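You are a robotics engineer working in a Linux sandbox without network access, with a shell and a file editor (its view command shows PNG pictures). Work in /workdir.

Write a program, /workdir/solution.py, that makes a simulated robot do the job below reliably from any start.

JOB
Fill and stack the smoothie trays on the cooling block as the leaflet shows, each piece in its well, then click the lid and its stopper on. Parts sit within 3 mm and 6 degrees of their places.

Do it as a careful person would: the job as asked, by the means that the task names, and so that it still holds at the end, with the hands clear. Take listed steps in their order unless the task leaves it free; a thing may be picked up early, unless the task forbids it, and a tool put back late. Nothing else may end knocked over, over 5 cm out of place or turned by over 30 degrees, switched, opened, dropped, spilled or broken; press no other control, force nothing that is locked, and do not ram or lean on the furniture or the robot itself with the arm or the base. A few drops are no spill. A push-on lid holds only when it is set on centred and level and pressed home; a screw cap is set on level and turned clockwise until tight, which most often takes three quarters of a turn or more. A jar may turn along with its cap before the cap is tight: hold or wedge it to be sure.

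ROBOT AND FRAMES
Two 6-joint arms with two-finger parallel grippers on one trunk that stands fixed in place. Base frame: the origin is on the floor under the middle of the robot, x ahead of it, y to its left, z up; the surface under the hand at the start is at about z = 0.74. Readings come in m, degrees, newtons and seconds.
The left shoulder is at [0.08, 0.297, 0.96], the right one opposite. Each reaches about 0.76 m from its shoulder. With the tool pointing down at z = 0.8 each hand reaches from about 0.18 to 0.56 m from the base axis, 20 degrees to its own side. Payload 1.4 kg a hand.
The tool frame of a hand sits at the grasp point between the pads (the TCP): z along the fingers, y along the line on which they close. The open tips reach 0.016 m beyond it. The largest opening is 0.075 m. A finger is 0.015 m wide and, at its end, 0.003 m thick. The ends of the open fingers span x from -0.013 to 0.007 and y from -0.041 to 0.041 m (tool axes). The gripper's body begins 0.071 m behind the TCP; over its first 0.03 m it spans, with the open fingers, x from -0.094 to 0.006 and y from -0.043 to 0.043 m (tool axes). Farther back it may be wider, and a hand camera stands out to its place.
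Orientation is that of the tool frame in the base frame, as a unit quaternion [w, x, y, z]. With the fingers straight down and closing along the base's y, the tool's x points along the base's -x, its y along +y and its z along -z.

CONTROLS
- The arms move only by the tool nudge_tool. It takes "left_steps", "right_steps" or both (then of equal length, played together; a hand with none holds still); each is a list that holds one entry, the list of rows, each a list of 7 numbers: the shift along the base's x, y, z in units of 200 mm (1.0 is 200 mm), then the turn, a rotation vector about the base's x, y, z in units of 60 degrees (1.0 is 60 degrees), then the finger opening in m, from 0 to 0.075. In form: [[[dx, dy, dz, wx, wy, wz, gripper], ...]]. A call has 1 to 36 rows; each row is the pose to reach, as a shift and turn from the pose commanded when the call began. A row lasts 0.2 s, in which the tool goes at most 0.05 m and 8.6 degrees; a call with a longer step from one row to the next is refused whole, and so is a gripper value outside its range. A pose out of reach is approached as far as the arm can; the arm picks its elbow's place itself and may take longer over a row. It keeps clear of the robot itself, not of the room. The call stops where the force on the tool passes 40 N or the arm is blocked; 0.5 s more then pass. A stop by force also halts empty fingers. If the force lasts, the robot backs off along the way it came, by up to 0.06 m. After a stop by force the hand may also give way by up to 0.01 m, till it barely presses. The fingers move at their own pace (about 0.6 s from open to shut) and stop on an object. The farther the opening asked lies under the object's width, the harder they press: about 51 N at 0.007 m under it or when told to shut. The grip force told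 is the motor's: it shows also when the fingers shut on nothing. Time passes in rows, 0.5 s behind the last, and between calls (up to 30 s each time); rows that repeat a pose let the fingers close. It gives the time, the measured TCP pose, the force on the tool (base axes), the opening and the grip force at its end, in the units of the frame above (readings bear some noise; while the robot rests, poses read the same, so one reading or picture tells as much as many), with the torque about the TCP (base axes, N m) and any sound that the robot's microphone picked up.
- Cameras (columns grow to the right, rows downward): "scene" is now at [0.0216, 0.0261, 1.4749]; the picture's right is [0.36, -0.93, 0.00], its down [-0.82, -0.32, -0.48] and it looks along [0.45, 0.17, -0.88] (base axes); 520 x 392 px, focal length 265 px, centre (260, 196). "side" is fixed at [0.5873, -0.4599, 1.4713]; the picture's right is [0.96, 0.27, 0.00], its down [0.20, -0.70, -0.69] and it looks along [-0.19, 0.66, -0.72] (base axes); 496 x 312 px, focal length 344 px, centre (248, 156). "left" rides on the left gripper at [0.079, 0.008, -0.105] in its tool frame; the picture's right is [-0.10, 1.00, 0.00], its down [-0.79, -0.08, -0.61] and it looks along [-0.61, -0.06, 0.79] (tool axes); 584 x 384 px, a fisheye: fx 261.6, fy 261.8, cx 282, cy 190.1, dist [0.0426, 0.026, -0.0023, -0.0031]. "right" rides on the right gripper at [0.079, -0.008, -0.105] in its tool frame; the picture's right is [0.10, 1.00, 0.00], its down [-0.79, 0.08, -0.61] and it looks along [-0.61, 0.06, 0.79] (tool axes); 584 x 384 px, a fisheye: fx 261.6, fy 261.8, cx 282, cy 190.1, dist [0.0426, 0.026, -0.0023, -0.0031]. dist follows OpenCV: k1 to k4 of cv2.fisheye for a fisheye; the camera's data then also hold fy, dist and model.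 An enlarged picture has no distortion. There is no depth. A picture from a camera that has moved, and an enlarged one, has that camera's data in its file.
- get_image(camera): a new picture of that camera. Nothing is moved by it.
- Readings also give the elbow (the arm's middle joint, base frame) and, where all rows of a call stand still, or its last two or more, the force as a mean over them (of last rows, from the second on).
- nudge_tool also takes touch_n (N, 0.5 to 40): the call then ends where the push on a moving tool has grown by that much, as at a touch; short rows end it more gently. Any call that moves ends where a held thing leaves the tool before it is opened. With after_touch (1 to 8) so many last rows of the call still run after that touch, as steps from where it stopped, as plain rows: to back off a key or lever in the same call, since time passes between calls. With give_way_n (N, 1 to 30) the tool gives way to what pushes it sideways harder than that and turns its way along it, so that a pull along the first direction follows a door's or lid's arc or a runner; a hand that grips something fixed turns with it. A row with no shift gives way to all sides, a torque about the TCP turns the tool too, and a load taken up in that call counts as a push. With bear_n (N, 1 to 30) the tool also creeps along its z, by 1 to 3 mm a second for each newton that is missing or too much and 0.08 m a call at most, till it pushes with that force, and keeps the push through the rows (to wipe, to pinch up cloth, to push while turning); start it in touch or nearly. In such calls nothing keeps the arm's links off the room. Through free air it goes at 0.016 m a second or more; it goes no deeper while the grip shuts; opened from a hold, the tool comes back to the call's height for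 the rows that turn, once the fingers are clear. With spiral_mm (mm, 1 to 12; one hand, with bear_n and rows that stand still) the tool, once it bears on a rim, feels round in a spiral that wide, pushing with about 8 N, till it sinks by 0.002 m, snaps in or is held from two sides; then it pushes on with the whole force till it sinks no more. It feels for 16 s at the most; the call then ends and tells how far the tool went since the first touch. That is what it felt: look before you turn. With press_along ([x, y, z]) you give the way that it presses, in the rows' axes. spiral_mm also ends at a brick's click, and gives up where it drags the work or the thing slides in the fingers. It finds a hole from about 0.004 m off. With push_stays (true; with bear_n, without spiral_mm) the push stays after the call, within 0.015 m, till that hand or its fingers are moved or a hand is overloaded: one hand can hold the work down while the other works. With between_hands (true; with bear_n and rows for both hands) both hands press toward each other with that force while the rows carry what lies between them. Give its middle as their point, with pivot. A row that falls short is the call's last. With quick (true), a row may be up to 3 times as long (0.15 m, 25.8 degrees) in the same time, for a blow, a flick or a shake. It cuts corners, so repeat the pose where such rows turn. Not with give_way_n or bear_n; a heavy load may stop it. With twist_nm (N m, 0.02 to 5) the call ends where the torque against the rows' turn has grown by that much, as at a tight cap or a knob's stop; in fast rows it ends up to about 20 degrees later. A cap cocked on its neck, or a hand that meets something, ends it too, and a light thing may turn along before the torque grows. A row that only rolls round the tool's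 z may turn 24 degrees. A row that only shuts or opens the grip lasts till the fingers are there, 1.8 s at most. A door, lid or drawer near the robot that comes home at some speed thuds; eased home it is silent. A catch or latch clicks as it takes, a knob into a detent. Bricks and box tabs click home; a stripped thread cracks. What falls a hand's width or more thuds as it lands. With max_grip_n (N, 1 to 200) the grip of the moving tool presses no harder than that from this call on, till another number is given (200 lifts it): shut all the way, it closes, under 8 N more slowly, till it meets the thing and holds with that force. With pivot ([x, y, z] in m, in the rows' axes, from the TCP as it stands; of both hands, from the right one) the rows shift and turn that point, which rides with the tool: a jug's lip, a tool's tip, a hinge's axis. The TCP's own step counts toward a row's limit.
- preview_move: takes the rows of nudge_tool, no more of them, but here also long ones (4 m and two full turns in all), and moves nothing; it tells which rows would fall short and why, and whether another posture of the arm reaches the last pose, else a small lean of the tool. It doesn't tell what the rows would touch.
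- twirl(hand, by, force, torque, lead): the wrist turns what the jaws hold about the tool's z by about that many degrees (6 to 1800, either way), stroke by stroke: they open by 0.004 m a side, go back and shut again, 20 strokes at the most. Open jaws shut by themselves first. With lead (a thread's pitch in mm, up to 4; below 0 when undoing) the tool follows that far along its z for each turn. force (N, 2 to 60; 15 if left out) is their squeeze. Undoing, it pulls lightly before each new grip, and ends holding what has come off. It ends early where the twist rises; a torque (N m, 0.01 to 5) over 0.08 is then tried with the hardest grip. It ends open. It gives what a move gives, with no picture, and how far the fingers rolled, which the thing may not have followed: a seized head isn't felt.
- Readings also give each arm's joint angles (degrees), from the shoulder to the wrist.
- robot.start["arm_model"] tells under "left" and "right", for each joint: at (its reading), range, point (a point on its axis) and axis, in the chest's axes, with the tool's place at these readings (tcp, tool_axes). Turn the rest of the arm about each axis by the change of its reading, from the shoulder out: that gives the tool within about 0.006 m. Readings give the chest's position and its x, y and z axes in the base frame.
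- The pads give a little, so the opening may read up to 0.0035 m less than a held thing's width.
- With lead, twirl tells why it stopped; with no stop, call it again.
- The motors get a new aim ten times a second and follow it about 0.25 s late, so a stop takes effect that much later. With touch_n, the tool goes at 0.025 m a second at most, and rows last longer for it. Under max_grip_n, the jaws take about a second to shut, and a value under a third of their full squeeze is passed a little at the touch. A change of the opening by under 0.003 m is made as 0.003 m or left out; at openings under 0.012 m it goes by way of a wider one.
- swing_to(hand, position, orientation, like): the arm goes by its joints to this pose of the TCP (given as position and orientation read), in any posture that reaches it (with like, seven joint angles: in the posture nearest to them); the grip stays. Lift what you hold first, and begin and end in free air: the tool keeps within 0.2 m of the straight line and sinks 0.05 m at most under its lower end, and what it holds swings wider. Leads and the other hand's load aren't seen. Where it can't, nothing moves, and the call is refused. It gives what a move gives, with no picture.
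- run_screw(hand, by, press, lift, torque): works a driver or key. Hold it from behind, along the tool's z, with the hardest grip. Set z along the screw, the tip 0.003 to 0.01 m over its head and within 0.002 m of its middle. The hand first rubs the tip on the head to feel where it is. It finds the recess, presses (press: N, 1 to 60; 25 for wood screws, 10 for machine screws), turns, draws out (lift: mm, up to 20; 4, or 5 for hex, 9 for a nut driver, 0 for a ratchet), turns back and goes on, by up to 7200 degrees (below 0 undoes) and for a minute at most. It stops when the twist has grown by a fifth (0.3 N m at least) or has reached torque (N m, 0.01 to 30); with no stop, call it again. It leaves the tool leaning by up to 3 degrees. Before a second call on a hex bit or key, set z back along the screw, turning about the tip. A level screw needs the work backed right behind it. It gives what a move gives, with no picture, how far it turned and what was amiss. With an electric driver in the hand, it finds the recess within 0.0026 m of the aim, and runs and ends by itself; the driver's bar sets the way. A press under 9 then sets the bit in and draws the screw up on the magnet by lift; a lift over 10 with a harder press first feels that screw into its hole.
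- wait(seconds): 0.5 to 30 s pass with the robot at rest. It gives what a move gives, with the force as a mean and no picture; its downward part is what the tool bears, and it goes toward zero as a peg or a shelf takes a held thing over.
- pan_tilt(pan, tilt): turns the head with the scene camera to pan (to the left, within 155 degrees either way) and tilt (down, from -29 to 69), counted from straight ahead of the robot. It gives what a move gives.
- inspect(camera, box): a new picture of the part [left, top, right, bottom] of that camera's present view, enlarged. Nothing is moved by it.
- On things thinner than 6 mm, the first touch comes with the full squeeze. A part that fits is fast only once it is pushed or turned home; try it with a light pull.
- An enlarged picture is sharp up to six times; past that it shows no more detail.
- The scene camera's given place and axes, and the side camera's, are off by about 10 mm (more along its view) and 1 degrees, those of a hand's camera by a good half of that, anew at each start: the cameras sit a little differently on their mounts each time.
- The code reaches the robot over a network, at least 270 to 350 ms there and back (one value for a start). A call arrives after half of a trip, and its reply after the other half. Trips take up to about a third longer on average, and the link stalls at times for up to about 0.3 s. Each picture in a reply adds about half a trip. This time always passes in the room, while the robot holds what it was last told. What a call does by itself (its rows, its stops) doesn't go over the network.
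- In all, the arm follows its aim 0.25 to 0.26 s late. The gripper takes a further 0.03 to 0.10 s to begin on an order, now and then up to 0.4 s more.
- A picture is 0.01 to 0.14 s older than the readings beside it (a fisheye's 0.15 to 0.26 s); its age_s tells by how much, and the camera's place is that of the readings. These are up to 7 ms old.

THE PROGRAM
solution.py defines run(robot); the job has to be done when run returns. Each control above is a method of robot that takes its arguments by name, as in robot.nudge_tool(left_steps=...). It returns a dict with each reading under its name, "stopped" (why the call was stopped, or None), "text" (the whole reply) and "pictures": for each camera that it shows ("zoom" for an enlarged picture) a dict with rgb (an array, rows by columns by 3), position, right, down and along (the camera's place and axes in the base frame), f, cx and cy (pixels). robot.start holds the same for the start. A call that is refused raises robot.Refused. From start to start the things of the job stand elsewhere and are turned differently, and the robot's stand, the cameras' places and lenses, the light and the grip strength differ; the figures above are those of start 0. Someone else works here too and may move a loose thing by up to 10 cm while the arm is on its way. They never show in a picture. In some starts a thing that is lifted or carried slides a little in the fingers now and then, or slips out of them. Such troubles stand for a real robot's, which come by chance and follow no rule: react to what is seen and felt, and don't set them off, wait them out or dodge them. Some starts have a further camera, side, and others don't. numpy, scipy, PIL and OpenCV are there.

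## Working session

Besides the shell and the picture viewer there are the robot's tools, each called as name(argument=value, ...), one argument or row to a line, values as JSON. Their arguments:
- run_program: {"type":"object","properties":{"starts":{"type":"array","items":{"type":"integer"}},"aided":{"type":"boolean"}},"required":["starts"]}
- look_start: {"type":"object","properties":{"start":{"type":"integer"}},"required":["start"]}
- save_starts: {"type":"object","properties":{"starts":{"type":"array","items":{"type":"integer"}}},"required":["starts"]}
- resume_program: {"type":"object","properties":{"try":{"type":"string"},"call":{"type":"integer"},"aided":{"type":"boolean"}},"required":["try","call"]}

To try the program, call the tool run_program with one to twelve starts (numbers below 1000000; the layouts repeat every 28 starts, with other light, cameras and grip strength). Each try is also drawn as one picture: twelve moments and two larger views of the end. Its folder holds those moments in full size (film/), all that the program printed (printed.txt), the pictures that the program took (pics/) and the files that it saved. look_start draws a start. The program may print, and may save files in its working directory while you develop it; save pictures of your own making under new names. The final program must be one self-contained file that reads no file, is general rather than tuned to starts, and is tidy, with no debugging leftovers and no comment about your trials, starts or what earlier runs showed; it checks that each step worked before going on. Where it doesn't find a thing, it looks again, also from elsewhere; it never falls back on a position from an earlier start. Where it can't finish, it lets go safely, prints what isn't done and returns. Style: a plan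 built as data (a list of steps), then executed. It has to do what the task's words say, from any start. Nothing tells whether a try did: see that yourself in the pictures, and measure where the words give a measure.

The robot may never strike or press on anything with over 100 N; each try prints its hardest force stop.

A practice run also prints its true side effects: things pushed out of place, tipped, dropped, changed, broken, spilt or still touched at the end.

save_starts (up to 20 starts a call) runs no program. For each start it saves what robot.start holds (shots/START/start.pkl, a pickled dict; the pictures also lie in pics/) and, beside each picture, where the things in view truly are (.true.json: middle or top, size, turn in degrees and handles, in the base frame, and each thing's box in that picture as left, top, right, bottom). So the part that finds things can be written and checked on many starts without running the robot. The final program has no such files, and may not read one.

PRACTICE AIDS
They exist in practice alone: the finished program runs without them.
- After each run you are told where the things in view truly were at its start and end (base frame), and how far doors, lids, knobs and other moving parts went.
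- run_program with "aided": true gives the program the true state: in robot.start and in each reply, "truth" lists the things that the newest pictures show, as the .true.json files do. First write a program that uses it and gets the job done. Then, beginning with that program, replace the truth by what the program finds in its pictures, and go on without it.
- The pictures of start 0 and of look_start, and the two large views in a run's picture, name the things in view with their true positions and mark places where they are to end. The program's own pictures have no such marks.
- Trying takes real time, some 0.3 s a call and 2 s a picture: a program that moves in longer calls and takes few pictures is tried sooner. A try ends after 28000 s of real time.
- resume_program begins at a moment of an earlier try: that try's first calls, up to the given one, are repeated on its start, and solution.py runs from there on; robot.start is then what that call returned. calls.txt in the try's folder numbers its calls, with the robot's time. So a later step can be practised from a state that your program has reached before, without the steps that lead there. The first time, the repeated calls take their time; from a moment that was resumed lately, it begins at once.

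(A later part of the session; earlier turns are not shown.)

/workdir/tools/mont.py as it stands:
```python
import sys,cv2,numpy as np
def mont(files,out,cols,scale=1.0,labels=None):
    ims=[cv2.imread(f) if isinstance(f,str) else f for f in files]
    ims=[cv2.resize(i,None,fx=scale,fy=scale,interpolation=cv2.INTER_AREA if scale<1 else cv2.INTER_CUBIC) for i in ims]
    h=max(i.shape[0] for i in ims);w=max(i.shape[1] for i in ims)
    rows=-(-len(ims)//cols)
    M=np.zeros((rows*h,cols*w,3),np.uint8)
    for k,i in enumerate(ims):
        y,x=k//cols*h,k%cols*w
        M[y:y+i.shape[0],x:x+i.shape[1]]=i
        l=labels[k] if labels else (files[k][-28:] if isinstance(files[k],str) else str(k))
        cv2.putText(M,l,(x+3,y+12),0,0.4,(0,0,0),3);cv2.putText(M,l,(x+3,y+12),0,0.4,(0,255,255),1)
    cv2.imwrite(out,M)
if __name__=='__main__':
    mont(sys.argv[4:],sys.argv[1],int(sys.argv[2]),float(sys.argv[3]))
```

```bash
cd /workdir && cat src/f_room.py
```

```text
# ---------------------------------------------------------------- finding things

SURE = 0.42


@dataclass(eq=False)
class Thing:
    """support: how well the pictures bear its pose out; 0 where the pose is only reckoned."""
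    kind: str
    pose: np.ndarray
    support: float = 0.0

    @property
    def place(self):
        return self.pose[:3, 3]


def small_things(view, kinds, z):
    """The patches in a view that have the colour and about the outline of a small part with its middle at height z."""
    height, width = view.hidden.shape
    points = view.on_plane(np.stack(np.meshgrid(np.arange(width), np.arange(height)), -1), z)
    scale = view.scale(points[height // 2, width // 2])
    tone = chroma(cv2.GaussianBlur(view.rgb, (0, 0), min(0.0013 * scale, 2.5))) - view.cast
    rival = np.min([colour_distance(tone, colour) for colour in ("grey", "wood")], 0).clip(0, 1.7)
    found = []
    for kind in kinds:
        shape = SHAPES[kind]
        like = (colour_distance(tone, shape.colour) < rival) & ~view.hidden
        density = cv2.GaussianBlur(like.astype(np.float32), (0, 0), 0.007 * scale)
        peaks = (density == ndimage.maximum_filter(density, int(0.025 * scale) | 1)) & (density > 0.4) & (density < 0.99)
        patch = points[like]
        for centre in points[peaks]:
            for _ in range(3):
                near = patch[norm(patch - centre, axis=1) < 1.2 * shape.radius + 0.003]
                centre = near.mean(0) if len(near) else centre
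            if len(near) < 10 or not view.shows(view.project(centre + circle(0.012, 0)[0])).all():
                continue
            along = np.linalg.eigh(np.cov(near[:, :2].T))[1][:, 1]
            pose = level(centre - Z * np.vstack(shape.solids)[:, 2].mean(), np.arctan2(along[1], along[0]))
            covered = view.cover(shape.solids, pose)
            around = (norm(patch - centre, axis=1) < shape.radius + 0.008).sum()
            overlap = (covered & like).sum() / (around + (covered & ~like).sum())
            if overlap > 0.25:
                found.append(Thing(kind, pose, overlap))
    return found


def distinct(things):
    kept = []
    for thing in sorted(things, key=lambda thing: -thing.support):
        if all(norm(thing.place - other.place) > 0.019 for other in kept):
            kept.append(thing)
    return kept


def spotted(view, thing):
    """Where a view shows a small part near its supposed place, if it does."""
    middle = thing.place[2] + np.vstack(SHAPES[thing.kind].solids)[:, 2].mean()
    near = [other for other in small_things(view, [thing.kind], middle) if norm(other.place - thing.place) < 0.021]
    return distinct(near)[0].place if near else None


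def drop_of(kind, poses):
    """How far a part's lowest point lies under its origin."""
    return -(poses[..., 2, :3] @ np.vstack(BODIES[kind]).T).min(-1)


def around(place, radius):
    return circle(radius, 0, count=12)[0] + place


def resting_pose(views, thing, floors, reach):
    """Fit a small part, lying flat on one of the floors if the pictures allow that, else leaning or on its side."""
    kind, shape = thing.kind, SHAPES[thing.kind]

    def attempt(place, axes, height, loose, reach):
        start = frame(views[0].on_plane(views[0].project(place), height), axes[:3, :3])
        return fit(views, shape, start, loose, reach, slack=0.003)

    def best(fits):
        return max(fits, key=lambda found: found.support)

    upright = turn(Z, yaw_of(thing.pose))
    flat = best(attempt(thing.place, upright, floor + drop_of(kind, upright), freedom(0.01, 0.3, 20, 0.0007), reach)
                for floor in floors)
    if flat.support > (0.62 if len(floors) == 1 else 0.72):
        return flat
    if kind in ROUND:
        spins = np.vstack([circle(angle * DEG, 0, count=count)[0] for angle, count in ((0, 1), (30, 5), (90, 7))])
    else:
        spins = np.array([(0, 0, 0), (64, 0, 0), (-64, 0, 0), (0, 25, 0), (0, -25, 0)]) * DEG
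    tilted = best(attempt(flat.pose[:3, 3], axes, min(floors) + 0.002 + drop_of(kind, axes), freedom(0.005, 12, 20, 0.003), 0.005)
                  for axes in [*(flat.pose @ frame(axes=rotation(spins))), thing.pose])
    return tilted if tilted.support > flat.support + 0.05 else flat


def holder_in(view, board):
    """The stopper's wooden ring, told from the wooden board by its dark hole."""
    cell = 0.001
    rgb, points = from_above(view, board[:3, 3], 0.17, BOARD_Z + 0.008, cell)
    radii = norm(np.mgrid[-13:14, -13:14], axis=0)
    ring = ((radii > 6.5) & (radii < 10.8)).astype(np.float32)
    match = np.pad(cv2.matchTemplate(rgb.mean(-1), ring, cv2.TM_CCOEFF_NORMED), 13)
    match *= cv2.blur(view.likeness(rgb, "wood"), (15, 15)) > 0.5
    best = np.unravel_index(match.argmax(), match.shape)
    return [Thing("holder", level(points[best] - 0.004 * Z), match[best])] if match[best] > 0.45 else []


def corner_heights(pose):
    return transform(pose, box((*-RIM_HALF, 0), (*RIM_HALF, 0)))[..., 2]


def nested(thing, base):
    """Whether a tray or the lid lies level in the rim of the part below it."""
    offset = inv(base.pose @ frame(RISE[thing.kind] * Z)) @ thing.pose
    return np.abs(corner_heights(offset)).max() < 0.0025 and norm(offset[:2, 3]) < 0.12


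class Room:
    """What stands where on the table, as the head camera sees it."""

    def __init__(self, robot):
        self.robot, self.camera = robot, Camera(robot, "scene")
        self.things, self.stacked = [], ["block"]
        self.board, self.table_edge, self.overview, self.stack_view = None, 0.0, None, None
        self.misalignment, self.half_righted = np.eye(4), []
        self.turn_head(*HEAD_POSES[0])

    def turn_head(self, pan, tilt):
        self.robot.pan_tilt(pan=pan, tilt=tilt)
        self.head = camera_pose(self.robot.get_image(camera="scene")["pictures"]["scene"])

    @property
    def eye(self):
        return self.head @ self.misalignment

    def look(self, points):
        return self.camera.look(self.eye, points)

    def all(self, *kinds):
        return [thing for thing in self.things if thing.kind in kinds]

    def the(self, kind):
        if not self.all(kind):
            raise Setback(f"the {kind} is not in sight")
        return self.all(kind)[0]

    @property
    def top(self):
        return self.the(self.stacked[-1])

    def level_camera(self):
        """Correct the camera's height and tilt so that the rims lie level at their known heights."""
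        rims = self.all("block", *TRAYS)
        corners = transform(np.array([rim.pose for rim in rims]), box((*-RIM_HALF, 0), (*RIM_HALF, 0)))
        heights = np.array([[USUAL_TOP[rim.kind]] for rim in rims])

        def correction(values):
            return moved(self.eye, values[0] * Z, (*values[1:], 0)) @ inv(self.eye)

        def errors(values):
            return (transform(correction(values), corners)[..., 2] - heights).ravel() / 0.0005

        values = np.zeros(3)
        for loss in ("soft_l1", "cauchy"):
            values = least_squares(errors, values, loss=loss, x_scale=0.01).x
        self.misalignment = inv(self.head) @ correction(values) @ self.eye
        self.things = []

    def flat_guesses(self, kind, view):
        """Rough poses for the block, a tray or the lid, the likeliest first."""
        stack_z = USUAL_TOP["block"] + sum(RISE[part] for part in {kind, *self.stacked})
        guesses = []
        for z in {stack_z} if kind in self.stacked else {stack_z, USUAL_TOP[kind]}:
            if kind == "lid":
                guesses += lid_guesses(view, (0.45, 0.1), 0.5, z)
            else:
                depth = BLOCK_HEIGHT if kind == "block" else TRAY_HEIGHT
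                guesses += [match_box(view, pixels, z, depth)[0] for pixels in blobs(view.mask(SHAPES[kind].colour))[:2]]
        rough = [fit([view], SHAPES[kind], guess, freedom(0.01, 1.5, 5, 0.006), 0.012) for guess in guesses]
        return [found.pose for found in sorted(rough, key=lambda found: -found.support)]

    def find_flat(self, kind, view):
        """Find the block, a tray or the lid in a view, and refine it in a closer one unless it stands as before."""
        shape, known = SHAPES[kind], self.all(kind)
        if known and known[0].support:
            again = fit([view], shape, known[0].pose, freedom(0.003, 0.1, 2, 0.0003), 0.004)
            shift, spin = difference(again.pose, known[0].pose)
            if again.support > 0.3 and norm(shift) + shape.radius * norm(spin) < 0.0015:
                return known
        for guess in self.flat_guesses(kind, view)[:2]:
            close = self.look(around(guess[:3, 3], 0.125))
            found = fit([close], shape, guess, freedom(0.01, 3, 3, 0.015), 0.008)
            for spin in around(0, 14 * DEG)[::3] @ guess[:3, :3].T:
                if found.support < 0.55:
                    leaning = fit([close], shape, moved(guess, spin=spin), freedom(0.02, 10, 8), 0.02)
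                    found = max(found, leaning, key=lambda entry: entry.support)
            if found.support > 0.4:
                half_turn = any(found.pose[:3, 0] @ thing.pose[:3, 0] < 0 for thing in known)
                return [Thing(kind, found.pose @ turn(Z, np.pi * half_turn), found.support)]
        return []

    def find_board(self):
        """The pose of the board that holds the pieces, and the table's near edge."""
        rgb, points = from_above(self.overview, (0.5, 0.0), 0.45, BOARD_Z, 0.003)
        wood = ndimage.binary_closing(self.overview.likeness(rgb, "wood") > 0.5)
        patches = [patch for patch in blobs(wood) if len(patch) > 2000]
        if patches:
            patch = min(patches, key=lambda patch: patch[:, 1].mean())
            centre, sides, degrees = cv2.minAreaRect(points[patch[:, 1], patch[:, 0], :2].astype(np.float32))
            if self.board is None or norm(np.sort(sides)[::-1] - 2 * BOARD_HALF) < 0.012:
                self.board = level((*centre, BOARD_Z), (degrees + 90 * (sides[0] < sides[1])) * DEG)
        if self.board is None:
            raise Setback("the board with the pieces is not in sight")
        if not self.table_edge:
            xs, (x, y) = points[0, :, 0], self.board[:2, 3]
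            brightness = np.median(rgb[np.abs(points[:, 0, 1] - y) < 0.25].mean(-1), 0)
            dark = brightness < 0.6 * np.median(brightness[xs > x])
            self.table_edge = xs[dark & (xs < x - BOARD_HALF[0] - 0.02)].max(initial=PLATE_EDGE)

    def floors(self, place):
        """The heights of the surfaces that a small part at this place may rest on."""
        heights = [TABLE_Z]
        slabs = [(self.board, BOARD_HALF, 0)] + [(thing.pose, RIM_HALF, FLOOR_Z[thing.kind]) for thing in self.all(*FLOOR_Z)]
        for pose, half, floor in slabs:
            local = transform(inv(pose), place)[:2]
            inside = (half - np.abs(local)).min()
            if inside > -0.035:
                heights = heights * int(inside < 0.015) + [transform(pose, (*local, floor))[2]]
        return heights

    def top_up(self, pose):
        """Of a piece's two look-alike poses the one whose top faces up or, if it is toppled, the way that it fell."""
        fall = self.board[:3, :2] @ (transform(inv(self.board), pose[:3, 3])[:2] / BOARD_HALF) ** 5
        for place, way in self.half_righted:
            fall = way if norm(place - pose[:3, 3]) < 0.03 else fall
        return pose @ turn(X, np.pi * (pose[:3, 2] @ (fall if tilt_of(pose) > TOPPLED else Z) < 0))

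    def find_small(self, view):
        """The small parts in a view, other than those on the stack."""
        top, hidden = self.top, view.hidden
        view.hidden = (hidden | view.cover(LEAFLET, frame(self.board[:3, 3]))
                       | view.cover([box((*-RIM_HALF - 0.002, TABLE_Z - top.place[2]), (*RIM_HALF + 0.002, 0))], top.pose))
        found, view.hidden = small_things(view, SMALL, BOARD_Z + 0.008), hidden
        for thing in found:
            height = np.mean(self.floors(thing.place)).clip(0, BOARD_Z + LID_HEIGHT) + drop_of(thing.kind, thing.pose)
            thing.pose[:3, 3] = view.on_plane(view.project(thing.place), height)
        return [thing for thing in found if thing.place[0] > self.table_edge + 0.004]

    def find_on_stack(self):
        """Measure the top of the stack closely, and find the small parts that lie on it."""
        top = self.top
        view = self.stack_view = self.look(around(top.place - 0.01 * Z, 0.115))
        top.pose = fit([view], SHAPES[top.kind], top.pose, freedom(0.003, 1, 2), 0.004).pose
        view.hidden = ~view.cover([box((*-RIM_HALF + WALL, 0), (*RIM_HALF - WALL, 0))], top.pose)
        kinds = {"block": (), "lid": ("stopper",)}.get(top.kind, PIECES)
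        return small_things(view, kinds, top.place[2] + FLOOR_Z[top.kind] + 0.009)

    def on_stack(self, thing):
        local = transform(inv(self.top.pose), thing.place)
        return (np.abs(local[:2]) < RIM_HALF).all() and local[2] > WELL_FLOOR_Z

    def sits(self, kind, seat, leeway=1.0):
        """Whether a piece of this kind lies flat in its seat on top of the stack; in doubt a closer look decides."""
        def fits(view):
            found = fit([view], SHAPES[kind], seat, freedom(0.004, 0.3, 10, 0.0003), 0.005)
            shift, spin = np.divide(difference(found.pose, seat), leeway)
            return found.support > 0.38 / leeway and norm(shift) < 0.0026 and (kind in ROUND or abs(spin[2]) < 4.2 * DEG)

        there = any(norm(thing.place - seat[:3, 3]) < 0.012 for thing in self.all(kind))
        return there and (fits(self.stack_view) or fits(self.look(around(seat[:3, 3], 0.03))))

    def follow_stack(self):
        """Find the top of the stack again, and move along with it what is known to lie on it."""
        top = self.top
        for found in self.find_flat(top.kind, self.look(around(top.place, 0.25))):
            motion = found.pose @ inv(top.pose)
            for thing in list(filter(self.on_stack, self.things)):
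                thing.pose = motion @ thing.pose

    def survey_flats(self):
        """Find the trays, the lid and the top of the stack; the arms have to be out of the way."""
        view = self.overview = self.look(box((0.24, -0.4, TABLE_Z), (0.75, 0.84, BOARD_Z + TRAY_HEIGHT)))
        if self.board is None:
            tones = chroma(from_above(view, (0.55, 0.1), 0.3, TABLE_Z, 0.01)[0]).reshape(-1, 2)
            view.cast = self.camera.cast = commonest_tone(tones, view.cast)
        self.find_board()
        view.hidden = view.cover(LEAFLET[3:], frame(self.board[:3, 3]))
        flats = [thing for kind in RISE if kind not in self.stacked for thing in self.find_flat(kind, view)]
        top = self.all(self.stacked[-1])
        over = [thing for thing, base in product(flats, top) if norm(thing.place - base.place) < 0.1]
        if over and nested(over[0], top[0]):
            self.stacked.append(over[0].kind)
            self.things = flats
        else:
            self.things = flats + (top if over else self.find_flat(self.stacked[-1], view))

    def survey_small(self):
        """Find the pieces, the stopper and its holder."""
        found = self.find_small(self.overview)
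        for thing in found:
            thing.support *= 0.6
        for ahead in (-0.09, 0.11):
            view = self.look(box((-0.13, -0.2, 0), (0.13, 0.2, 0)) + self.board[:3, 3] + ahead * X)
            found += self.find_small(view) + holder_in(view, self.board)
        self.things += distinct([thing for thing in found + self.find_on_stack() if thing.support > 0.35])

    def search(self, kind):
        """Look for a part all over the table, patch by patch and with the head turned other ways."""
        found = []
        for pan, tilt in HEAD_POSES[::-1]:
            self.turn_head(pan, tilt)
            for left, top in product((0, 150, 300), (30, 180)) if kind in SMALL else ():
                found += self.find_small(self.camera.enlarge(self.eye, (left, top, left + 220, top + 166)))
            if kind not in SMALL:
                found += self.find_flat(kind, self.camera.enlarge(self.eye, (0, 0, 520, 392)))
        return distinct([thing for thing in found if thing.kind == kind and thing.support > SURE])
```

```bash
cd /workdir && cat src/g_plan.py src/d_chain.py; cat tools/dev.py
```

```text
# ---------------------------------------------------------------- keeping clear and choosing grips

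def hand_points(opening):
    """Points on the fingers, palm, camera and wrist, in the tool frame."""
    rails = [[(row[x], side * (opening / 2 + row[y]), row[0]) for row in FINGER]
             for x, y, side in product((1, 2), (3, 4), (1, -1))]
    heights = np.array([0.016, 0.012, 0.007, 0.002, -0.004, -0.01, -0.017, -0.025, -0.034, -0.044, -0.051, -0.058])
    fingers = np.array([[np.interp(-heights, -FINGER[:, 0], column) for column in np.transpose(rail)] for rail in rails])
    fingers = np.concatenate([fingers, (fingers[2:4] + fingers[6:8]) / 2]).transpose(0, 2, 1).reshape(-1, 3)
    palm = list(product(np.linspace(-0.097, 0.01, 6), np.linspace(-0.05, 0.05, 5), [-0.053]))
    camera = lathe([(0.0, -0.092), (0.021, -0.098), (0.026, -0.115)], 8) + 0.079 * X
    wrist = lathe([(0.032, -0.11), (0.035, -0.16), (0.05, -0.2)], 8) - TCP_ASIDE * X
    return np.vstack([fingers, palm, PALM, camera, wrist, [(0.035, 0, -0.11)]])


class Terrain:
    """A height map of everything that a hand must keep clear of, widened by several margins."""

    CELL, CORNER, CELLS = 0.0015, np.array([0.1, -0.55]), (560, 960)
    PENALTIES = {0.0015: 30, 0.003: 2.5, 0.006: 0.8, 0.012: 0.25}

    def __init__(self, room, without=None):
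        self.heights, self.eye = np.full(self.CELLS, TABLE_Z, np.float32), room.eye[:3, 3]
        solids = [PLATE, transform(room.board, box((*-BOARD_HALF, 0), (*BOARD_HALF, 0)))]
        solids += [strip + room.board[:3, 3] for strip in LEAFLET]
        solids += [transform(thing.pose, solid) for thing in room.things if thing is not without for solid in BODIES[thing.kind]]
        for solid in sorted(solids, key=lambda solid: solid[:, 2].max()):
            outline = np.round((solid[:, :2] - self.CORNER) / self.CELL)[:, ::-1].astype(np.int32)
            cv2.fillConvexPoly(self.heights, cv2.convexHull(outline), float(max(solid[:, 2].max(), TABLE_Z)))
        self.widened = []
        for margin in self.PENALTIES:
            cells = round(margin / self.CELL)
            disc = norm(np.mgrid[-cells:cells + 1, -cells:cells + 1], axis=0) < cells - 0.2
            self.widened.append(cv2.dilate(self.heights, disc.astype(np.uint8)).ravel())

    def cells(self, points):
        cells = ((points[..., :2] - self.CORNER) / self.CELL + 0.5).astype(int).clip(0, np.subtract(self.CELLS, 1))
        return cells @ [self.CELLS[1], 1]

    def crowding(self, poses, points):
        """A penalty for each pose that grows as the points come near things."""
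        points = transform(poses, points)
        cells = self.cells(points)
        depths = [(heights[cells] - points[..., 2]).max(-1) for heights in self.widened]
        return sum(penalty * np.clip((depth + 0.002) / 0.003, 0, 1) for penalty, depth in zip(self.PENALTIES.values(), depths))

    def free_spots(self, spots, radius):
        """Those of some places that the head sees and around which the table or the board is bare, at that height."""
        cells = self.cells(spots[:, None] + np.vstack([around(0, reach) for reach in np.linspace(0, radius, 4)]))
        low, high = self.heights.ravel()[cells].min(1), self.widened[-1][cells].max(1)
        spots = np.c_[spots[:, :2], high][(high < low + 0.001) & (high < BOARD_Z + 0.001)]
        rays = spots + np.multiply.outer(np.linspace(0.01, 0.25, 25), self.eye - spots) + around(0, 0.012)[::3, None, None]
        return spots[(self.widened[-1][self.cells(rays)] < rays[..., 2]).all((0, 1))]

    def lift_needed(self, poses, points):
        points = transform(poses, points)
        return (self.widened[-1][self.cells(points)] - points[..., 2]).max(-1)


Grip = namedtuple("Grip", "width opening force point")
GRIPS = {
    "banana": Grip(0.031, 0.011, 1.0, 0.0115 * Z),
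    "apricot": Grip(0.031, 0.011, 4.0, 0.012 * Z),
    "date": Grip(0.020, 0.0116, 1.0, 0.012 * Z),
    "nut": Grip(0.020, 0.011, 4.0, 0.012 * Z),
    "stopper": Grip(0.014, 0.016, 25, 0.011 * Z),
    "lid": Grip(2 * KNOB_RADIUS, 0.016, 45, 0.0105 * Z),
    **dict.fromkeys(TRAYS, Grip(WALL, 0.019, 45, 0.006 * Z)),
}
LONG_WIDTH, OVER_RIDGE = 0.040, 0.002
STEEPEST = 43 * DEG
RELAY_COST, BLOCKED_COST = 5.0, 25.0


def holds(thing):
    """Ways to hold a thing from above: tool poses in its frame, the widths gripped and how much each is disliked."""
    kind, width = thing.kind, GRIPS[thing.kind].width
    if kind in TRAYS:
        spots = [(level((along, side * (RIM_HALF[1] - WALL / 2), -0.009)), width, 250 * along ** 2)
                 for side in (1, -1) for along in (-0.06, -0.03, 0, 0.03, 0.06)]
        spots += [(level((side * (RIM_HALF[0] - WALL / 2), along, -0.009), np.pi / 2), width, 0.5 + 250 * along ** 2)
                  for side in (1, -1) for along in (-0.03, 0, 0.03)]
    elif kind in ROUND or kind == "lid":
        height = {"stopper": 0.011, "lid": 0.008}.get(kind, 0)
        spots = [(level(height * Z, yaw), width, 0) for yaw in np.arange(0, 180, 15) * DEG]
    else:
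        spots = [(np.eye(4), width, 0), (turn(Z, np.pi / 2), LONG_WIDTH, 0.7)]
        spots += [(turn(X, roll), 0.017, 1.0) for roll in (-60 * DEG, 60 * DEG) if tilt_of(thing.pose) > 45 * DEG]
    skews = np.array([0, -10, 10, -20, 20, -28, 28] if kind in TRAYS else [0, -8, 8] if kind in PIECES else [0]) * DEG
    index, half_turn, skew, lean = np.array(list(product(range(len(spots)), (0, np.pi), skews, np.arange(0, 360, 7.5) * DEG))).T
    places, widths, dislikes = (np.array(column)[index.astype(int)] for column in zip(*spots))
    axes = places @ turn(Z, half_turn)
    taken, held = (axes @ turn(X, angle) @ turn(Y, np.pi - lean) for angle in (skew, skew * (kind not in TRAYS)))
    up = (thing.pose @ taken)[:, 2]
    offset = frame(-GRIPS[kind].point + 0.004 * up[:, :1] * X - np.abs(up[:, 1:2]) * widths[:, None] * 0.3 * Z)
    if kind in PIECES and thing.place[2] > USUAL_TOP["block"]:
        offset = offset @ frame(OVER_RIDGE * up[:, :3])
    keep = -up[:, 2] > np.cos(STEEPEST)
    dislikes = dislikes + (skew != 0) * 1.0 + 5 * np.abs(skew)
    return (taken @ offset)[keep], (held @ offset)[keep], widths[keep], dislikes[keep]


def pose_costs(arm, terrain, poses, opening):
    """How awkward each tool pose is: its lean, a stretched arm, nearness to limits and to things, and a blocked view."""
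    joints = arm.calibration.joints(poses)
    margin = joint_margin(joints)
    costs = np.where(margin > 0, (tilt_of(poses) / (30 * DEG)) ** 2 + 3 * np.exp(-margin.clip(0) / (5 * DEG)), np.inf)
    sight = np.linspace(0.5 * TIPS, arm.calibration.mount[:3, 3], 12)[4:]
    reachable = np.isfinite(costs)
    _, first, back = np.unique(poses[reachable].round(4) + 0.0, axis=0, return_index=True, return_inverse=True)
    crowding = [terrain.crowding(batch, hand_points(opening)) + 0.05 * terrain.crowding(batch, sight)
                for batch in np.array_split(poses[reachable][first], len(first) // 500 + 1)]
    costs[reachable] += np.concatenate(crowding)[back.ravel()]
    return costs + 0.05 * joints[..., ROLL] ** 2 + 3.5 * np.exp((LOWEST - joints)[..., ELBOW] / (16 * DEG))


def turned_copies(kind, pose):
    """The poses in which a part looks the same."""
    return pose @ turn(Z, np.arange(0, 360, 15 if kind in ROUND else 180) * DEG)


@dataclass(eq=False)
class Grasp:
    """pose: the tool's as it takes the thing; hold: the same in the thing's frame; direct: it can go to its seat so."""
    cost: float
    arm: Arm
    thing: Thing
    pose: np.ndarray
    hold: np.ndarray
    width: float
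    direct: bool

    @property
    def point(self):
        """Where the thing's origin is in the tool frame."""
        return inv(self.hold)[:3, 3]

    @property
    def opening(self):
        return self.width + GRIPS[self.thing.kind].opening

    @property
    def load(self):
        return transform(inv(self.hold), np.vstack(BODIES[self.thing.kind]))


def best_grasp(arm, terrain, thing, seat, failed=(), near=None):
    """The best way for an arm to take a thing: for carrying it to its seat if that can be, else for setting it down."""
    taken, held, widths, costs = holds(thing)
    poses, onward = thing.pose @ taken, np.full(len(taken), np.inf)
    for width in set(widths):
        rows = widths == width
        costs[rows] += pose_costs(arm, terrain, poses[rows], width + GRIPS[thing.kind].opening)
        rows &= costs < costs.min() + 12
        if rows.any() and seat is not None and not (thing.kind in PIECES and tilt_of(thing.pose) > TOPPLED):
            goals = turned_copies(thing.kind, seat) @ held[rows, None]
            onward[rows] = 1.5 * pose_costs(arm, terrain, goals, width + GRIPS[thing.kind].opening).min(1)
    for pose in failed:
        shifts, spins = difference(poses, pose)
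        costs += 1.5 * (norm(shifts, axis=1) < 0.02) * np.exp(-(norm(spins, axis=1) / (30 * DEG)) ** 2)
    if near is not None:
        shifts, spins = difference(poses, near)
        costs += np.tanh(norm(shifts, axis=1) / 0.1) + np.tanh(norm(spins, axis=1) / (20 * DEG))
    askew = np.arccos(np.clip(-held[:, 2, 2], -1, 1))
    relay = RELAY_COST + 5 * np.maximum(askew - 37 * DEG, 0) + 8 * np.abs(held[:, 2, 1])
    if thing.kind not in PIECES:
        relay = relay + np.inf
    elif arm.side == "left" and tilt_of(thing.pose) < 10 * DEG:
        relay = relay + 2 * RELAY_COST
    best = np.argmin(costs + np.minimum(onward, relay))
    return Grasp(costs[best] + min(onward[best], relay[best]), arm, thing, poses[best], held[best], widths[best],
                 onward[best] < relay[best])


def relay_poses(grasp, terrain, table_edge):
    """Poses in which a piece can be set down for the left arm, upright or nearer to that, and a cost for each."""
    kind, up = grasp.thing.kind, grasp.thing.pose[2, :3]
    grid = np.array(list(product(np.arange(table_edge + 0.07, 0.52, 0.012), np.arange(-0.16, 0.3, 0.012), [0])))
    spots, costs = [], []
    for radius, cramped in ((0.042, 0), (0.03, 1), (0.02, 3)):
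        free = terrain.free_spots(grid, radius)
        awkward = sum(((norm((free - ARM_BASES[side])[:, :2], axis=1) - 0.43) / 0.08) ** 2 for side in {"left", grasp.arm.side})
        best = np.argsort(awkward)[:15:3]
        spots, costs = [*spots, *free[best]], [*costs, *awkward[best] + cramped]
    leans = [lean * DEG for lean in (0, 15, 30, 42, 60)[:4 if kind in ROUND else 5] if not lean or up[2] < np.cos((lean + 30) * DEG)]
    leans += [np.arccos(up[2])] * int(up[2] < np.cos(15 * DEG))
    index, lean, yaw = np.reshape(list(product(range(len(spots)), leans, np.arange(0, 360, 15) * DEG)), (-1, 3)).T
    if not len(index):
        raise Setback(f"there is no room to set the {kind} down")
    poses = turn(Z, yaw) @ turn(unit(np.cross(up, Z)), lean)
    poses[:, :3, 3] = np.array(spots)[index.astype(int)] + drop_of(kind, poses)[:, None] * Z
    return poses, np.array(costs)[index.astype(int)] + np.minimum((lean / (25 * DEG)) ** 2, 6) + 8 * ((lean > 0) & (np.cos(lean) < up[2] + 0.01))


Step = namedtuple("Step", "action part onto well")


def seat_of(step, base):
    """Where a step's part belongs, for the pose of what it goes onto."""
    if step.well:
        return base @ frame((*WELLS[step.well], WELL_FLOOR_Z + drop_of(step.part, np.eye(4))))
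    return base @ frame(RISE.get(step.part, KNOB_HEIGHT) * Z)
# ---------------------------------------------------------------- an arm's links

# Joints: azimuth, shoulder, elbow, wrist, side, roll.
AZIMUTH, SHOULDER, ELBOW, WRIST, SIDE, ROLL = range(6)
LOWEST = np.array([-115, -25, 35, -85, -60, -114]) * DEG
HIGHEST = np.array([115, 85, 165, 85, 60, 114]) * DEG
SPARE = np.array([5, 5, 9, 2.3, 5, 3]) * DEG
ARM_BASES = {"left": (0.06, 0.3, 0.96), "right": (0.06, -0.3, 0.96)}
SHOULDER_OUT, UPPER_ARM, FOREARM, WRIST_LINK, HAND_LINK, TCP_ASIDE = 0.02, 0.264, 0.25224, 0.074, 0.1663, 0.044
FOREARM_BEND = 13.76 * DEG


def forward(joints):
    """Tool poses, from the arm's base, for joint angles."""
    azimuth, shoulder, elbow, wrist, side, roll = np.moveaxis(np.asarray(joints)[..., None], -2, 0)
    pitch = shoulder + elbow + wrist
    links = ((UPPER_ARM, shoulder), (FOREARM, shoulder + elbow - FOREARM_BEND), (WRIST_LINK, pitch))
    reach = SHOULDER_OUT * X + sum(length * (np.sin(angle) * X + np.cos(angle) * Z) for length, angle in links)
    swing = rotation(azimuth * Z)
    axes = swing @ rotation(pitch * Y) @ rotation(-side * X) @ rotation(roll * Z)
    return frame((swing @ reach[..., None])[..., 0] + axes @ [TCP_ASIDE, 0, HAND_LINK], axes)


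def inverse(poses):
    """Joint angles for tool poses; for a pose that is too far, the elbow ends just beyond its limit."""
    axes = poses[..., :3, :3]
    x, y, z = np.moveaxis(poses[..., :3, 3] - axes @ [TCP_ASIDE, 0, HAND_LINK], -1, 0)
    azimuth = np.arctan2(y, x)
    local = rotation(-azimuth[..., None] * Z) @ axes
    pitch = np.arctan2(local[..., 0, 2], local[..., 2, 2]) % (2 * np.pi)
    out, up = np.hypot(x, y) - SHOULDER_OUT - WRIST_LINK * np.sin(pitch), z - WRIST_LINK * np.cos(pitch)
    cosine = (out ** 2 + up ** 2 - UPPER_ARM ** 2 - FOREARM ** 2) / (2 * UPPER_ARM * FOREARM)
    cosine = cosine.clip(-1, np.cos(LOWEST[ELBOW] - FOREARM_BEND - DEG))
    bend = np.arccos(cosine)
    shoulder = np.arctan2(out, up) - np.arctan2(FOREARM * np.sin(bend), UPPER_ARM + FOREARM * cosine)
    elbow = bend + FOREARM_BEND
    return np.stack([azimuth, shoulder, elbow, pitch - shoulder - elbow, np.arcsin(local[..., 1, 2].clip(-1, 1)),
                     np.arctan2(local[..., 1, 0], local[..., 1, 1])], -1)


def joint_margin(joints):
    return np.minimum(joints - LOWEST, HIGHEST - joints).min(-1)


def raised(joints, heights):
    return inverse(moved(forward(joints), np.multiply.outer(heights, Z))).clip(LOWEST - DEG, HIGHEST + DEG)


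def derivative(function, at, step=1e-5):
    here = function(at)
    return here, np.array([function(at + step * axis) - here for axis in np.eye(len(at))]).T / step


class Calibration:
    """Where the tool and its camera truly are for given motor readings, refined by every sighting."""

    # Joint zeros, base shift, base tilt, camera turn about the fingertips, sag of five links.
    TYPICAL = np.r_[[0] * 9, np.array([0, -0.95, 0, 0, 0, 0.45, 0.2, 0.4, 0.73, 0.93]) * DEG]
    SPREAD = np.r_[np.array([1.3, 0.25, 0.25, 2.6, 1.6, 2.6]) * DEG, 0.010, 0.010, 0.002,
                   np.array([0.25, 0.3, 0.25, 0.6, 0.15, 0.15, 0.15, 0.2, 0.2, 0.2]) * DEG]
    SHIFT_PER_WRIST_ZERO = 0.26

    def __init__(self, base, mount):
        self.base, self.mount = frame(base), mount
        self.values, self.covariance = self.TYPICAL.copy(), np.diag(self.SPREAD ** 2)

    def stand(self, values):
        return moved(self.base, values[6:9] + self.SHIFT_PER_WRIST_ZERO * values[WRIST] * X, (*values[9:11], 0))

    @staticmethod
    def deviation(joints, values):
        _, shoulder, elbow, wrist, side, _ = np.moveaxis(joints, -1, 0)
        forearm, pitch, sag = np.sin(shoulder + elbow - FOREARM_BEND), shoulder + elbow + wrist, values[14:]
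        return values[:6] + np.stack([0 * side, sag[0] * np.sin(shoulder) + sag[1] * forearm, sag[2] * forearm,
                                      sag[3] * np.sin(pitch), sag[4] * np.sin(side) * np.cos(pitch), 0 * side], -1)

    def tool(self, joints, values=None):
        values = self.values if values is None else values
        return self.stand(values) @ forward(joints + self.deviation(joints, values))

    def camera(self, joints, values=None):
        values = self.values if values is None else values
        return self.tool(joints, values) @ frame(TIPS, rotation(values[11:14])) @ frame(-TIPS) @ self.mount

    def joints(self, poses):
        true = inverse(inv(self.stand(self.values)) @ poses)
        return true - self.deviation(true - self.values[:6], self.values)

    def learn(self, joints, seen, known, covariance):
        """Take in that a thing whose pose is known was seen so from the camera. False if that can't be."""
        def mismatch(values):
            return np.concatenate(difference(self.camera(joints, values) @ seen, known))

        values = self.values
        for _ in range(3):
            residual, jacobian = derivative(mismatch, values)
            residual = residual + jacobian @ (self.values - values)
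            weight = inv(jacobian @ self.covariance @ jacobian.T + covariance)
            gain = self.covariance @ jacobian.T @ weight
            values = self.values - gain @ residual
        if residual @ weight @ residual > 30:
            return False
        self.values, self.covariance = values, self.covariance - gain @ jacobian @ self.covariance
        return True



# ---- development tracing (never part of the final file)
import sys as _sys
_MD=np.r_[[1e3]*3,[1/DEG]*3]
def _f(v,k=1):return '['+' '.join(f'{x:.{k}f}' for x in np.ravel(v))+']'
def _d(a,b):return _f(np.concatenate(difference(a,b))*_MD)
def _p(p):return f'{_f(p[:3,3]*1e3)} yaw {yaw_of(p)/DEG:.0f} tilt {np.arccos(np.clip(p[2,2],-1,1))/DEG:.1f}'
def say(msg,**k):Rec.me.note('log',msg=msg,cpu=time.process_time(),**k)
def _wrap(cls,name,after=None,before=None):
    f=getattr(cls,name)
    def g(s,*a,**k):
        b=before(s,*a,**k) if before else None
        r=f(s,*a,**k)
        if after:after(s,r,b,*a,**k)
        return r
    setattr(cls,name,g)
_fit=fit;LAST={}
def fit(views,shape,start,*a,**k):
    r=_fit(views,shape,start,*a,**k);who=_sys._getframe(1).f_code.co_name;LAST[who]=(r,start)
    if who in('sight','check_hold','watch_hold','nest','calibrate'):say(f'{who} {shape.colour} sup {r.support:.2f} d {_d(r.pose,start)}',who=who,view=(views[0].pose,views[0].cast),start=start,pose=r.pose,colour=shape.colour,sup=r.support)
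    return r
_rp=resting_pose
def resting_pose(views,thing,floors,*a,**k):
    r=_rp(views,thing,floors,*a,**k);say(f'resting {thing.kind} sup {r.support:.2f} {_p(r.pose)} floors {_f(floors,3)}',who='resting',views=[(v.pose,v.cast,v.n) for v in views],start=thing.pose.copy(),pose=r.pose,kind=thing.kind,floors=floors,sup=r.support);return r
_wrap(Camera,'enlarge',lambda s,r,b,*a:setattr(r,'n',Rec.me.n))
def state(w):
    r=w.room;g=w.held
    return dict(arms=[(a.calibration.values,a.calibration.covariance,a.calibration.mount,a.camera.cast,a.aim,a.links,a.opening) for a in w.arms],room={k:v for k,v in r.__dict__.items() if k in('stacked','board','table_edge','misalignment','head','half_righted')},cast=r.camera.cast,things=[(t.kind,t.pose,t.support) for t in r.things],clicked=w.clicked,step=w.step and tuple(w.step),held=g and (g.arm.side,g.thing.kind,g.thing.pose,g.pose,g.hold,g.width,g.direct))
def _survey(w,r,b):say('survey '+'/'.join(k[0] for k in w.room.stacked)+' '+' '.join(f'{k[:3]}{len(w.room.all(k))}' for k in BODIES if w.room.all(k)),state=state(w),who='survey',stack_view=w.room.stack_view.n)
_wrap(Worker,'survey',_survey)
_wrap(Worker,'attempt',before=lambda w,plan,todo:say(f'=== {describe(todo[0])}',state=state(w),step=tuple(todo[0])))
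def _g(g):return f'{g.arm.side} {g.thing.kind} at {_p(g.thing.pose)} cost {g.cost:.1f} w {g.width} lean {tilt_of(g.pose)/DEG:.0f} direct {g.direct}'
_wrap(Worker,'choose',lambda w,g,b,*a:say('choose '+_g(g)))
_wrap(Worker,'approach',lambda w,g,b,*a:say('approach '+_g(g)))
_wrap(Worker,'carry',lambda w,r,b,*a:say(f'carried to {_p(r)} lean {tilt_of(r@w.held.hold)/DEG:.0f}',state=state(w),goal=r))
_wrap(Worker,'lower',lambda w,r,b,goal,h,*a,**k:say(f'lowered h {h*1e3:.1f} miss {r*1e3:.1f} off {_d(w.held.arm.tool@inv(w.held.hold),goal)}',state=state(w),goal=goal))
_wrap(Arm,'settle',lambda s,r,b,t,p,tol,*a,**k:say(f'settle {Rec.me.n-b} calls miss {r*1e3:.1f}/{tol*1e3:.1f} off {_d(s.tool@frame(p),t@frame(p))}',who='settle',calls=Rec.me.n-b,miss=r,tol=tol),lambda *a,**k:Rec.me.n)
_wrap(Arm,'shut',lambda s,r,b,*a:say(f'shut gap {s.gap*1e3:.1f} force {s.grip_force}'))
_n=nested
def nested(t,b):r=_n(t,b);say(f'nested {r} {t.kind} d {_d(t.pose,b.pose@frame(RISE[t.kind]*Z))}');return r
_wrap(Arm,'press',lambda s,r,b,*a:say(f'press {s.clicked} calls {Rec.me.n-b}'),lambda *a:Rec.me.n)
def _sits(s,r,b,kind,seat,*a):
    f=LAST.pop('fits',None)
    if f:say(f'sits {kind} {r} sup {f[0].support:.2f} d {_d(f[0].pose,seat)}',who='sits',kind=kind,seat=seat,pose=f[0].pose,sup=f[0].support,ok=r,quiet=1)
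_wrap(Room,'sits',_sits)
_print=print
def print(*a):say('PRINT '+' '.join(map(str,a)));LAST['print']=' '.join(map(str,a));LAST['n']=LAST.get('n',0)+1
def restore(robot,d,call):
    """Rebuild a Worker from the last state note at or before a call of an earlier try."""
    f=open(f'/workdir/runs/{d}/calls.pkl','rb');n=-1;first=None
    while n<=call:
        try:c=pickle.load(f)
        except EOFError:break
        first=first or c[2]
        if c[0]!='note':n+=1
        elif 'state' in c[2]:note=c[2]
    st=note['state'];robot.start=dict(robot.start,pictures={k:{**p,'rgb':cv2.imdecode(p['rgb'],1)} for k,p in first['pictures'].items()})
    w=Worker(robot);w.ready=True;w.step=st.get('step') and Step(*st['step']);w.clicked=st['clicked'];w.room.__dict__.update(st['room']);w.room.camera.cast=st['cast'];w.room.things=[Thing(*t) for t in st['things']]
    for a,v in zip(w.arms,st['arms']):a.calibration.values,a.calibration.covariance,a.calibration.mount,a.camera.cast,a.aim,a.links,a.opening=v;a.anchored=True
    if st['held']:side,kind,tp,*rest=st['held'];w.held=Grasp(0,w.arms[side=='right'],Thing(kind,tp),*rest)
    return w,note
_run=run
def run(robot):
    robot=Rec(robot)
    try:(globals().get('experiment') or _run)(robot)
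    except Exception:print(traceback.format_exc()[-900:])
    _print('cpu',round(time.process_time()),'prints',LAST.get('n'),LAST.get('print','')[:70])
```

```bash
cd /workdir && sed -n 60,134p tools/lib.py; cat tools/grade.py tools/t8.py tools/rec.py; ls runs | tail -30; df -h . | tail -1
```

```text
        except Exception:return L
def unpack(r):
    r=dict(r);r['pictures']={k:{**p,'rgb':cv2.imdecode(p['rgb'],1)} for k,p in r.get('pictures',{}).items()};return r
class Replay:
    def __init__(s,L):s.L=[c for c in L if c[0]!='note'];s.start=unpack(s.L[0][2]);s.i=0
    def __getattr__(s,n):
        def f(**k):
            s.i+=1
            while s.L[s.i][0]!=n or s.L[s.i][1].get('camera')!=k.get('camera'):s.i+=1
            return unpack(s.L[s.i][2])
        return f
def qof(r,h):
    a=r[h+'_joint angles'];m=1 if h=='left' else -1;return np.array([-m*a[0],a[1],a[3],a[4],m*(a[5]-90),-m*a[6]])
def show(d,a=0,b=9999):
    n=-1
    for c in calls(d):
        if c[0]=='note':
            if a<=n<=b and 'msg' in c[2]:print('   #',c[2]['msg'])
            continue
        n+=1
        if not a<=n<=b:continue
        if c[0]=='nudge_tool':
            h='left' if 'left_steps' in c[1] else 'right';r=c[2];rows=np.array(c[1][h+'_steps'][0]);f=lambda v,k=1:' '.join(f'{x:.{k}f}' for x in v)
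            print(n,h[0],len(rows),'d',f(rows[-1,:3]*200),'| p',f(np.array(r[h+'_position'])*1e3),'| q',f(qof(r,h)),'| F',f(r[h+'_contact_force'],0),'| g',round(r[h+'_finger_gap']*1e3,1),r[h+'_finger_force'],r['stopped'] or '',r.get('sound',''))
        else:print(n,c[0],c[1].get('camera',''))
def pics(d,ns,cols=4,scale=.7,out='v/a.png'):
    L=[c for c in calls(d) if c[0]!='note'];ns=[n for n in ns if n<len(L) and L[n][2]['pictures']]
    mont([list(unpack(L[n][2])['pictures'].values())[0]['rgb'][...,::-1] for n in ns],out,cols,scale,[str(n) for n in ns])
def lags(d,h='left',a=0,b=9999):
    B=frame(ARM_BASES[h]);out=[]
    for n,c in enumerate([c for c in calls(d) if c[0]!='note']):
        if c[0]=='swing_to' and c[1]['hand']==h:o=c[1]['orientation'];C=frame(c[1]['position'],Rotation.from_quat([*o[1:],o[0]]).as_matrix());row=np.zeros(6);k=0
        elif c[0]=='nudge_tool' and h+'_steps' in c[1]:row=np.array(c[1][h+'_steps'][0][-1]);C=moved(C,row[:3]*.2,row[3:6]*60*DEG);k=len(c[1][h+'_steps'][0])
        else:continue
        if a<=n<=b:out.append((n,k,row[:3]*200,inverse(inv(B)@C)/DEG-qof(c[2],h),dif(C,toolT(c[2],h)),c[2]))
    return out
def log(d,a=0,b=99999,pat='',skip='^(settle|sits|calibrate)'):
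    import re;n=-1
    for c in calls(d):
        if c[0]!='note':
            n+=1
            if a<=n<=b and not pat and (c[2].get('stopped') or c[2].get('heard')):print(n,'!!',(c[2]['stopped'] or '')[:70],c[2].get('heard'))
        elif a<=n<=b and 'msg' in c[2] and re.search(pat,c[2]['msg']) and (pat or not re.search(skip,c[2]['msg'])):print(n,c[2]['msg'])
def notes(d):
    n=-1;C=[];N=[]
    for c in calls(d):
        if c[0]!='note':n+=1;C.append(c)
        else:N.append((n,c[2]))
    return C,N
def viewof(C,n,pose,cast):return View(unpack(C[n][2])['pictures']['zoom'],pose,cast)
SH={s.colour:s for k,s in SHAPES.items() if k!='stopper'}
def fitpic(C,n,k,size=None):
    v=viewof(C,n,*k['view']);sh=SHAPES[k['kind']] if 'kind' in k else SH[k['colour']];im=draw(v,sh,k['pose'],draw(v,sh,k['start'],col=(255,0,0)));return im
def fitpics(sel,cols=4,scale=.6):
    ims=[];lab=[]
    for d,ns in sel.items():
        C,N=notes(d)
        for n,k in N:
            if n in ns and 'view' in k:ims.append(fitpic(C,n,k));lab.append(f"{d[9:]}:{n} {k['sup']:.2f}")
    mont(ims,'v/a.png',cols,scale,lab)
def moves(d,thr=.004):
    """truth changes of things that are far from both TCPs or not held"""
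    C,N=notes(d);prev=None;out=[]
    for n,c in enumerate(C):
        r=c[2]
        if 'left_position' in r:last=r
        t=r.get('truth')
        if not t:continue
        if prev and len(prev)==len(t):
            for a,b in zip(prev,t):
                dd=norm(np.subtract(a['centre'],b['centre']))
                held=any(l[h+'_finger_force']>1.5 and norm(np.subtract(l[h+'_position'],x['centre']))<b['size'][0] for h in('left','right') for l,x in((last,b),))
                if a['name']==b['name'] and dd>thr and not held:out.append(f"{n} t={last['time_s']:.0f} {b['name']} {a['centre']}->{b['centre']} tilt {b['tilt']}")
        prev=t
    return out
from lib import *
import re,os
def grade(d,verbose=True):
    C,N=notes(d);M=[(n,k['msg']) for n,k in N if 'msg' in k];seen={};fl={}
    for c in C:
        T=c[2].get('truth') or []
        for t in T:
            if t['size'][0]>.15 or 'stopper' in t['name']:fl[t['name'].split()[0] if 'lid' not in t['name'] else 'lid']=t
        for tr in TRAYS:
            t=[t for t in T if t['name'].startswith(tr.split()[0])]
            if not t:continue
            P=level(t[0]['centre'],t[0]['yaw']*DEG)
            for wl,kind in FILLINGS[tr].items():
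                for p in T:
                    l=transform(inv(P),p['centre'])-[*WELLS[wl],-.001 if kind=='banana' else -.003]
                    if kind in p['name'] and norm(l)<.012:seen[tr,wl]=(norm(l)*1e3,abs((p['yaw']-t[0]['yaw']+90)%180-90)*(kind not in ROUND),min(p['tilt'],180-p['tilt']))
    S=np.array(list(seen.values())).reshape(-1,3);last=[c[2] for c in C if 'time_s' in c[2]][-1]
    ch=['cooling','yellow','green','pink','lid','vent'];rel=' '.join(''.join(f'{v:+.0f}' for v in (np.subtract(fl[b]['centre'],fl[a]['centre'])*1e3-[0,0,z])) for a,b,z in zip(ch,ch[1:],(28,31,31,25,16)) if a in fl and b in fl)
    V={}
    for n,k in N:
        if k.get('who')=='sits':V[tuple((k['seat'][:3,3]/.02).round())]=dif(k['pose'],k['seat'])*[1,1,1,0,0,k['kind'] not in ROUND]
    V=np.array(list(V.values())).reshape(-1,6)
    print(f"{d} calls {len(C)} t {last['time_s']:.0f} snaps {sum('snap' in str(c[2].get('heard')) for c in C)} thuds {[n for n,c in enumerate(C) if 'thud' in str(c[2].get('heard'))]}"+(f" | true {len(S)} off {np.median(S[:,0]):.1f}/{S[:,0].max():.1f} yaw {S[:,1].max():.0f} tilt {S[:,2].max():.0f} | {rel}" if len(S) else '')+(f" | seen {norm(V[:,:3],axis=1).max():.1f}mm {abs(V[:,5]).max():.1f}deg" if len(V) else ''))
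    P=[(n,m[6:]) for n,m in M if m.startswith('PRINT')];prev=None
    for n,m in P:
        m=re.sub(r'the (left|right) arm did not get there: stopped in row \d+ |; the commanded pose.*|the | tray| in the','',m)
        m=m[:90] if 'Traceback' not in m and 'File' not in m else m[-400:]
        if verbose:print(f'\n    {n} {m}' if m!=prev and prev else f'    {n} {m}' if not prev else f' ,{n}',end='')
        prev=m
    print()
if __name__=='__main__':
    for r in sys.argv[1:]:
        for d in sorted(glob.glob(f'runs/{r}*'),key=lambda s:int(s.split('start')[1])):os.system(f'rm -rf {d}/pics');grade(d[5:])
from lib import *
def dips(d,mx=6):
    C,N=notes(d);rows={}
    for n,k in N:
        m=k.get('msg','')
        if m.startswith('carried'):goal=k['goal'];hold=k['state']['held'][4]
        if m.startswith('nested') and C[n-1][0]=='nudge_tool' and C[n-1][2]['left_finger_force']>10:
            kind=m.split()[2];base={'yellow':'cooling','green':'yellow','pink':'green','lid':'pink'}[kind]
            def rel(i):
                T=C[i][2]['truth'];a=[t for t in T if kind in t['name']];b=[t for t in T if base in t['name']]
                if not a or not b:return np.full(5,np.nan)
                a,b=a[0],b[0];return np.r_[np.subtract(a['centre'],b['centre'])*1e3-[0,0,28 if kind=='yellow' else 31],(a['yaw']-b['yaw']+90)%180-90,a['tilt']]
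            seen=np.array(m.split('[')[1][:-1].split(),float);seen[5]=(seen[5]+90)%180-90
            rows.setdefault((kind,m.split()[1],tuple(((goal@hold)[:2,3]-goal[:2,3]).round(2))),[]).append(np.r_[rel(n-3),rel(n),seen])
    for k,v in rows.items():v=np.array(v);m=np.mean(v,0);print(d[9:],*k[:2],np.array(k[2]),len(v),'true',m[5:10].round(1),'sd',v.std(0)[5:7].round(1),'seen',m[10:].round(1))
if __name__=='__main__':
    for d in sorted(glob.glob(f'runs/{sys.argv[1]}_*')):dips(d[5:])

import pickle,time,traceback
def _pack(r):
    r=dict(r);r['pictures']={k:{**p,'rgb':cv2.imencode('.png',p['rgb'])[1]} for k,p in r.get('pictures',{}).items()};return r
class Rec:
    def __init__(s,robot):s.r=robot;s.start=robot.start;s.Refused=robot.Refused;s.f=open('calls.pkl','wb');s.n=0;pickle.dump(('start',{},_pack(robot.start)),s.f);Rec.me=s
    def note(s,tag,**k):pickle.dump(('note',tag,k),s.f);s.f.flush()
    def __getattr__(s,n):
        def f(**k):
            r=getattr(s.r,n)(**k);s.n+=1;pickle.dump((n,k,_pack(r)),s.f);s.f.flush();return r
        return f
013_start8
014_start12
014_start8
015_start0
015_start12
015_start3
015_start8
016_start0
016_start12
016_start3
016_start8
017_start12
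018_start12
019_start12
020_start12
021_start8
022_start8
023_start8
024_start1
024_start10
024_start11
024_start13
024_start18
024_start2
024_start21
024_start23
024_start24
024_start26
024_start5
024_start7
/dev/vda        252G  4.7G   77G   6% /
```

```bash
cd /workdir && tools/r tools/t8.py 024 | cut -c1-170 | awk 'NR%3==0' | head -70
```

```text
10 yellow True [0.01 0.06] 1 true [0. 0. 1. 0. 1.] sd [0. 0.] seen [ 0.3 -0.5  1.2  1.9 -0.3 -0.1]
10 pink False [0.01 0.06] 9 true [-0.2  0.3  1.7 -0.4  0.9] sd [0.6 0.8] seen [ 0.2  0.7  2.1  0.   1.  -0.3]
11 yellow False [-0.02 -0.09] 27 true [ 0.5 -0.4  4.4  1.   1.3] sd [1. 1.] seen [ 0.5 -0.7  4.6  0.8  0.6  0.8]
18 green False [-0.02  0.06] 27 true [-0.3  0.6  2.9 -1.   1.7] sd [0.9 0.5] seen [ 0.8  0.4  2.7 -0.5  1.7 -0.6]
2 green False [-0.06 -0.  ] 6 true [ 0.3 -0.2  2.5  0.2  1. ] sd [0.5 0.4] seen [ 0.3 -0.5  2.9  0.8  0.6  0.6]
2 pink True [-0.06 -0.  ] 1 true [0. 0. 2. 0. 1.] sd [0. 0.] seen [ 1.4 -0.8 -0.8  0.1  1.3 -0.2]
21 yellow False [-0.03 -0.09] 6 true [-1.2  1.2  2.8  0.3  1.3] sd [1.1 1.5] seen [-0.5  0.5  2.6  0.9  1.   0.3]
21 green False [-0.06 -0.  ] 18 true [-0.1  0.2  2.7  0.7  1.3] sd [0.7 0.9] seen [ 0.3 -0.1  3.5 -1.7  1.6  0.5]
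23 yellow True [-0.06  0.  ] 1 true [-1. -1.  2.  0.  1.] sd [0. 0.] seen [ 0.4 -0.5  0.1  0.3  1.   0. ]
23 lid False [-0.  0.] 27 true [nan nan nan nan nan] sd [nan nan] seen [ 1.1  0.1  2.8  0.   0.5 -0.2]
24 green False [0.01 0.06] 27 true [-0.1  0.4  2.4 -0.5  1.4] sd [1.3 0.7] seen [ 0.4  0.4  2.5  0.2  1.4 -0.4]
26 green False [-0.03  0.05] 6 true [-0.3  0.   2.8 -0.3  1.8] sd [0.5 0. ] seen [ 0.4  0.   2.1 -0.6  1.6 -0.6]
26 pink True [-0.03  0.05] 1 true [ 0.  0.  1. -1.  1.] sd [0. 0.] seen [ 1.1  0.5  1.  -0.4  0.6 -0.4]
7 yellow False [-0.04  0.08] 27 true [-0.8  0.1  3.3 -0.9  2.1] sd [1.5 0.9] seen [ 0.1  0.5  2.8 -0.7  1.9 -0.8]
```

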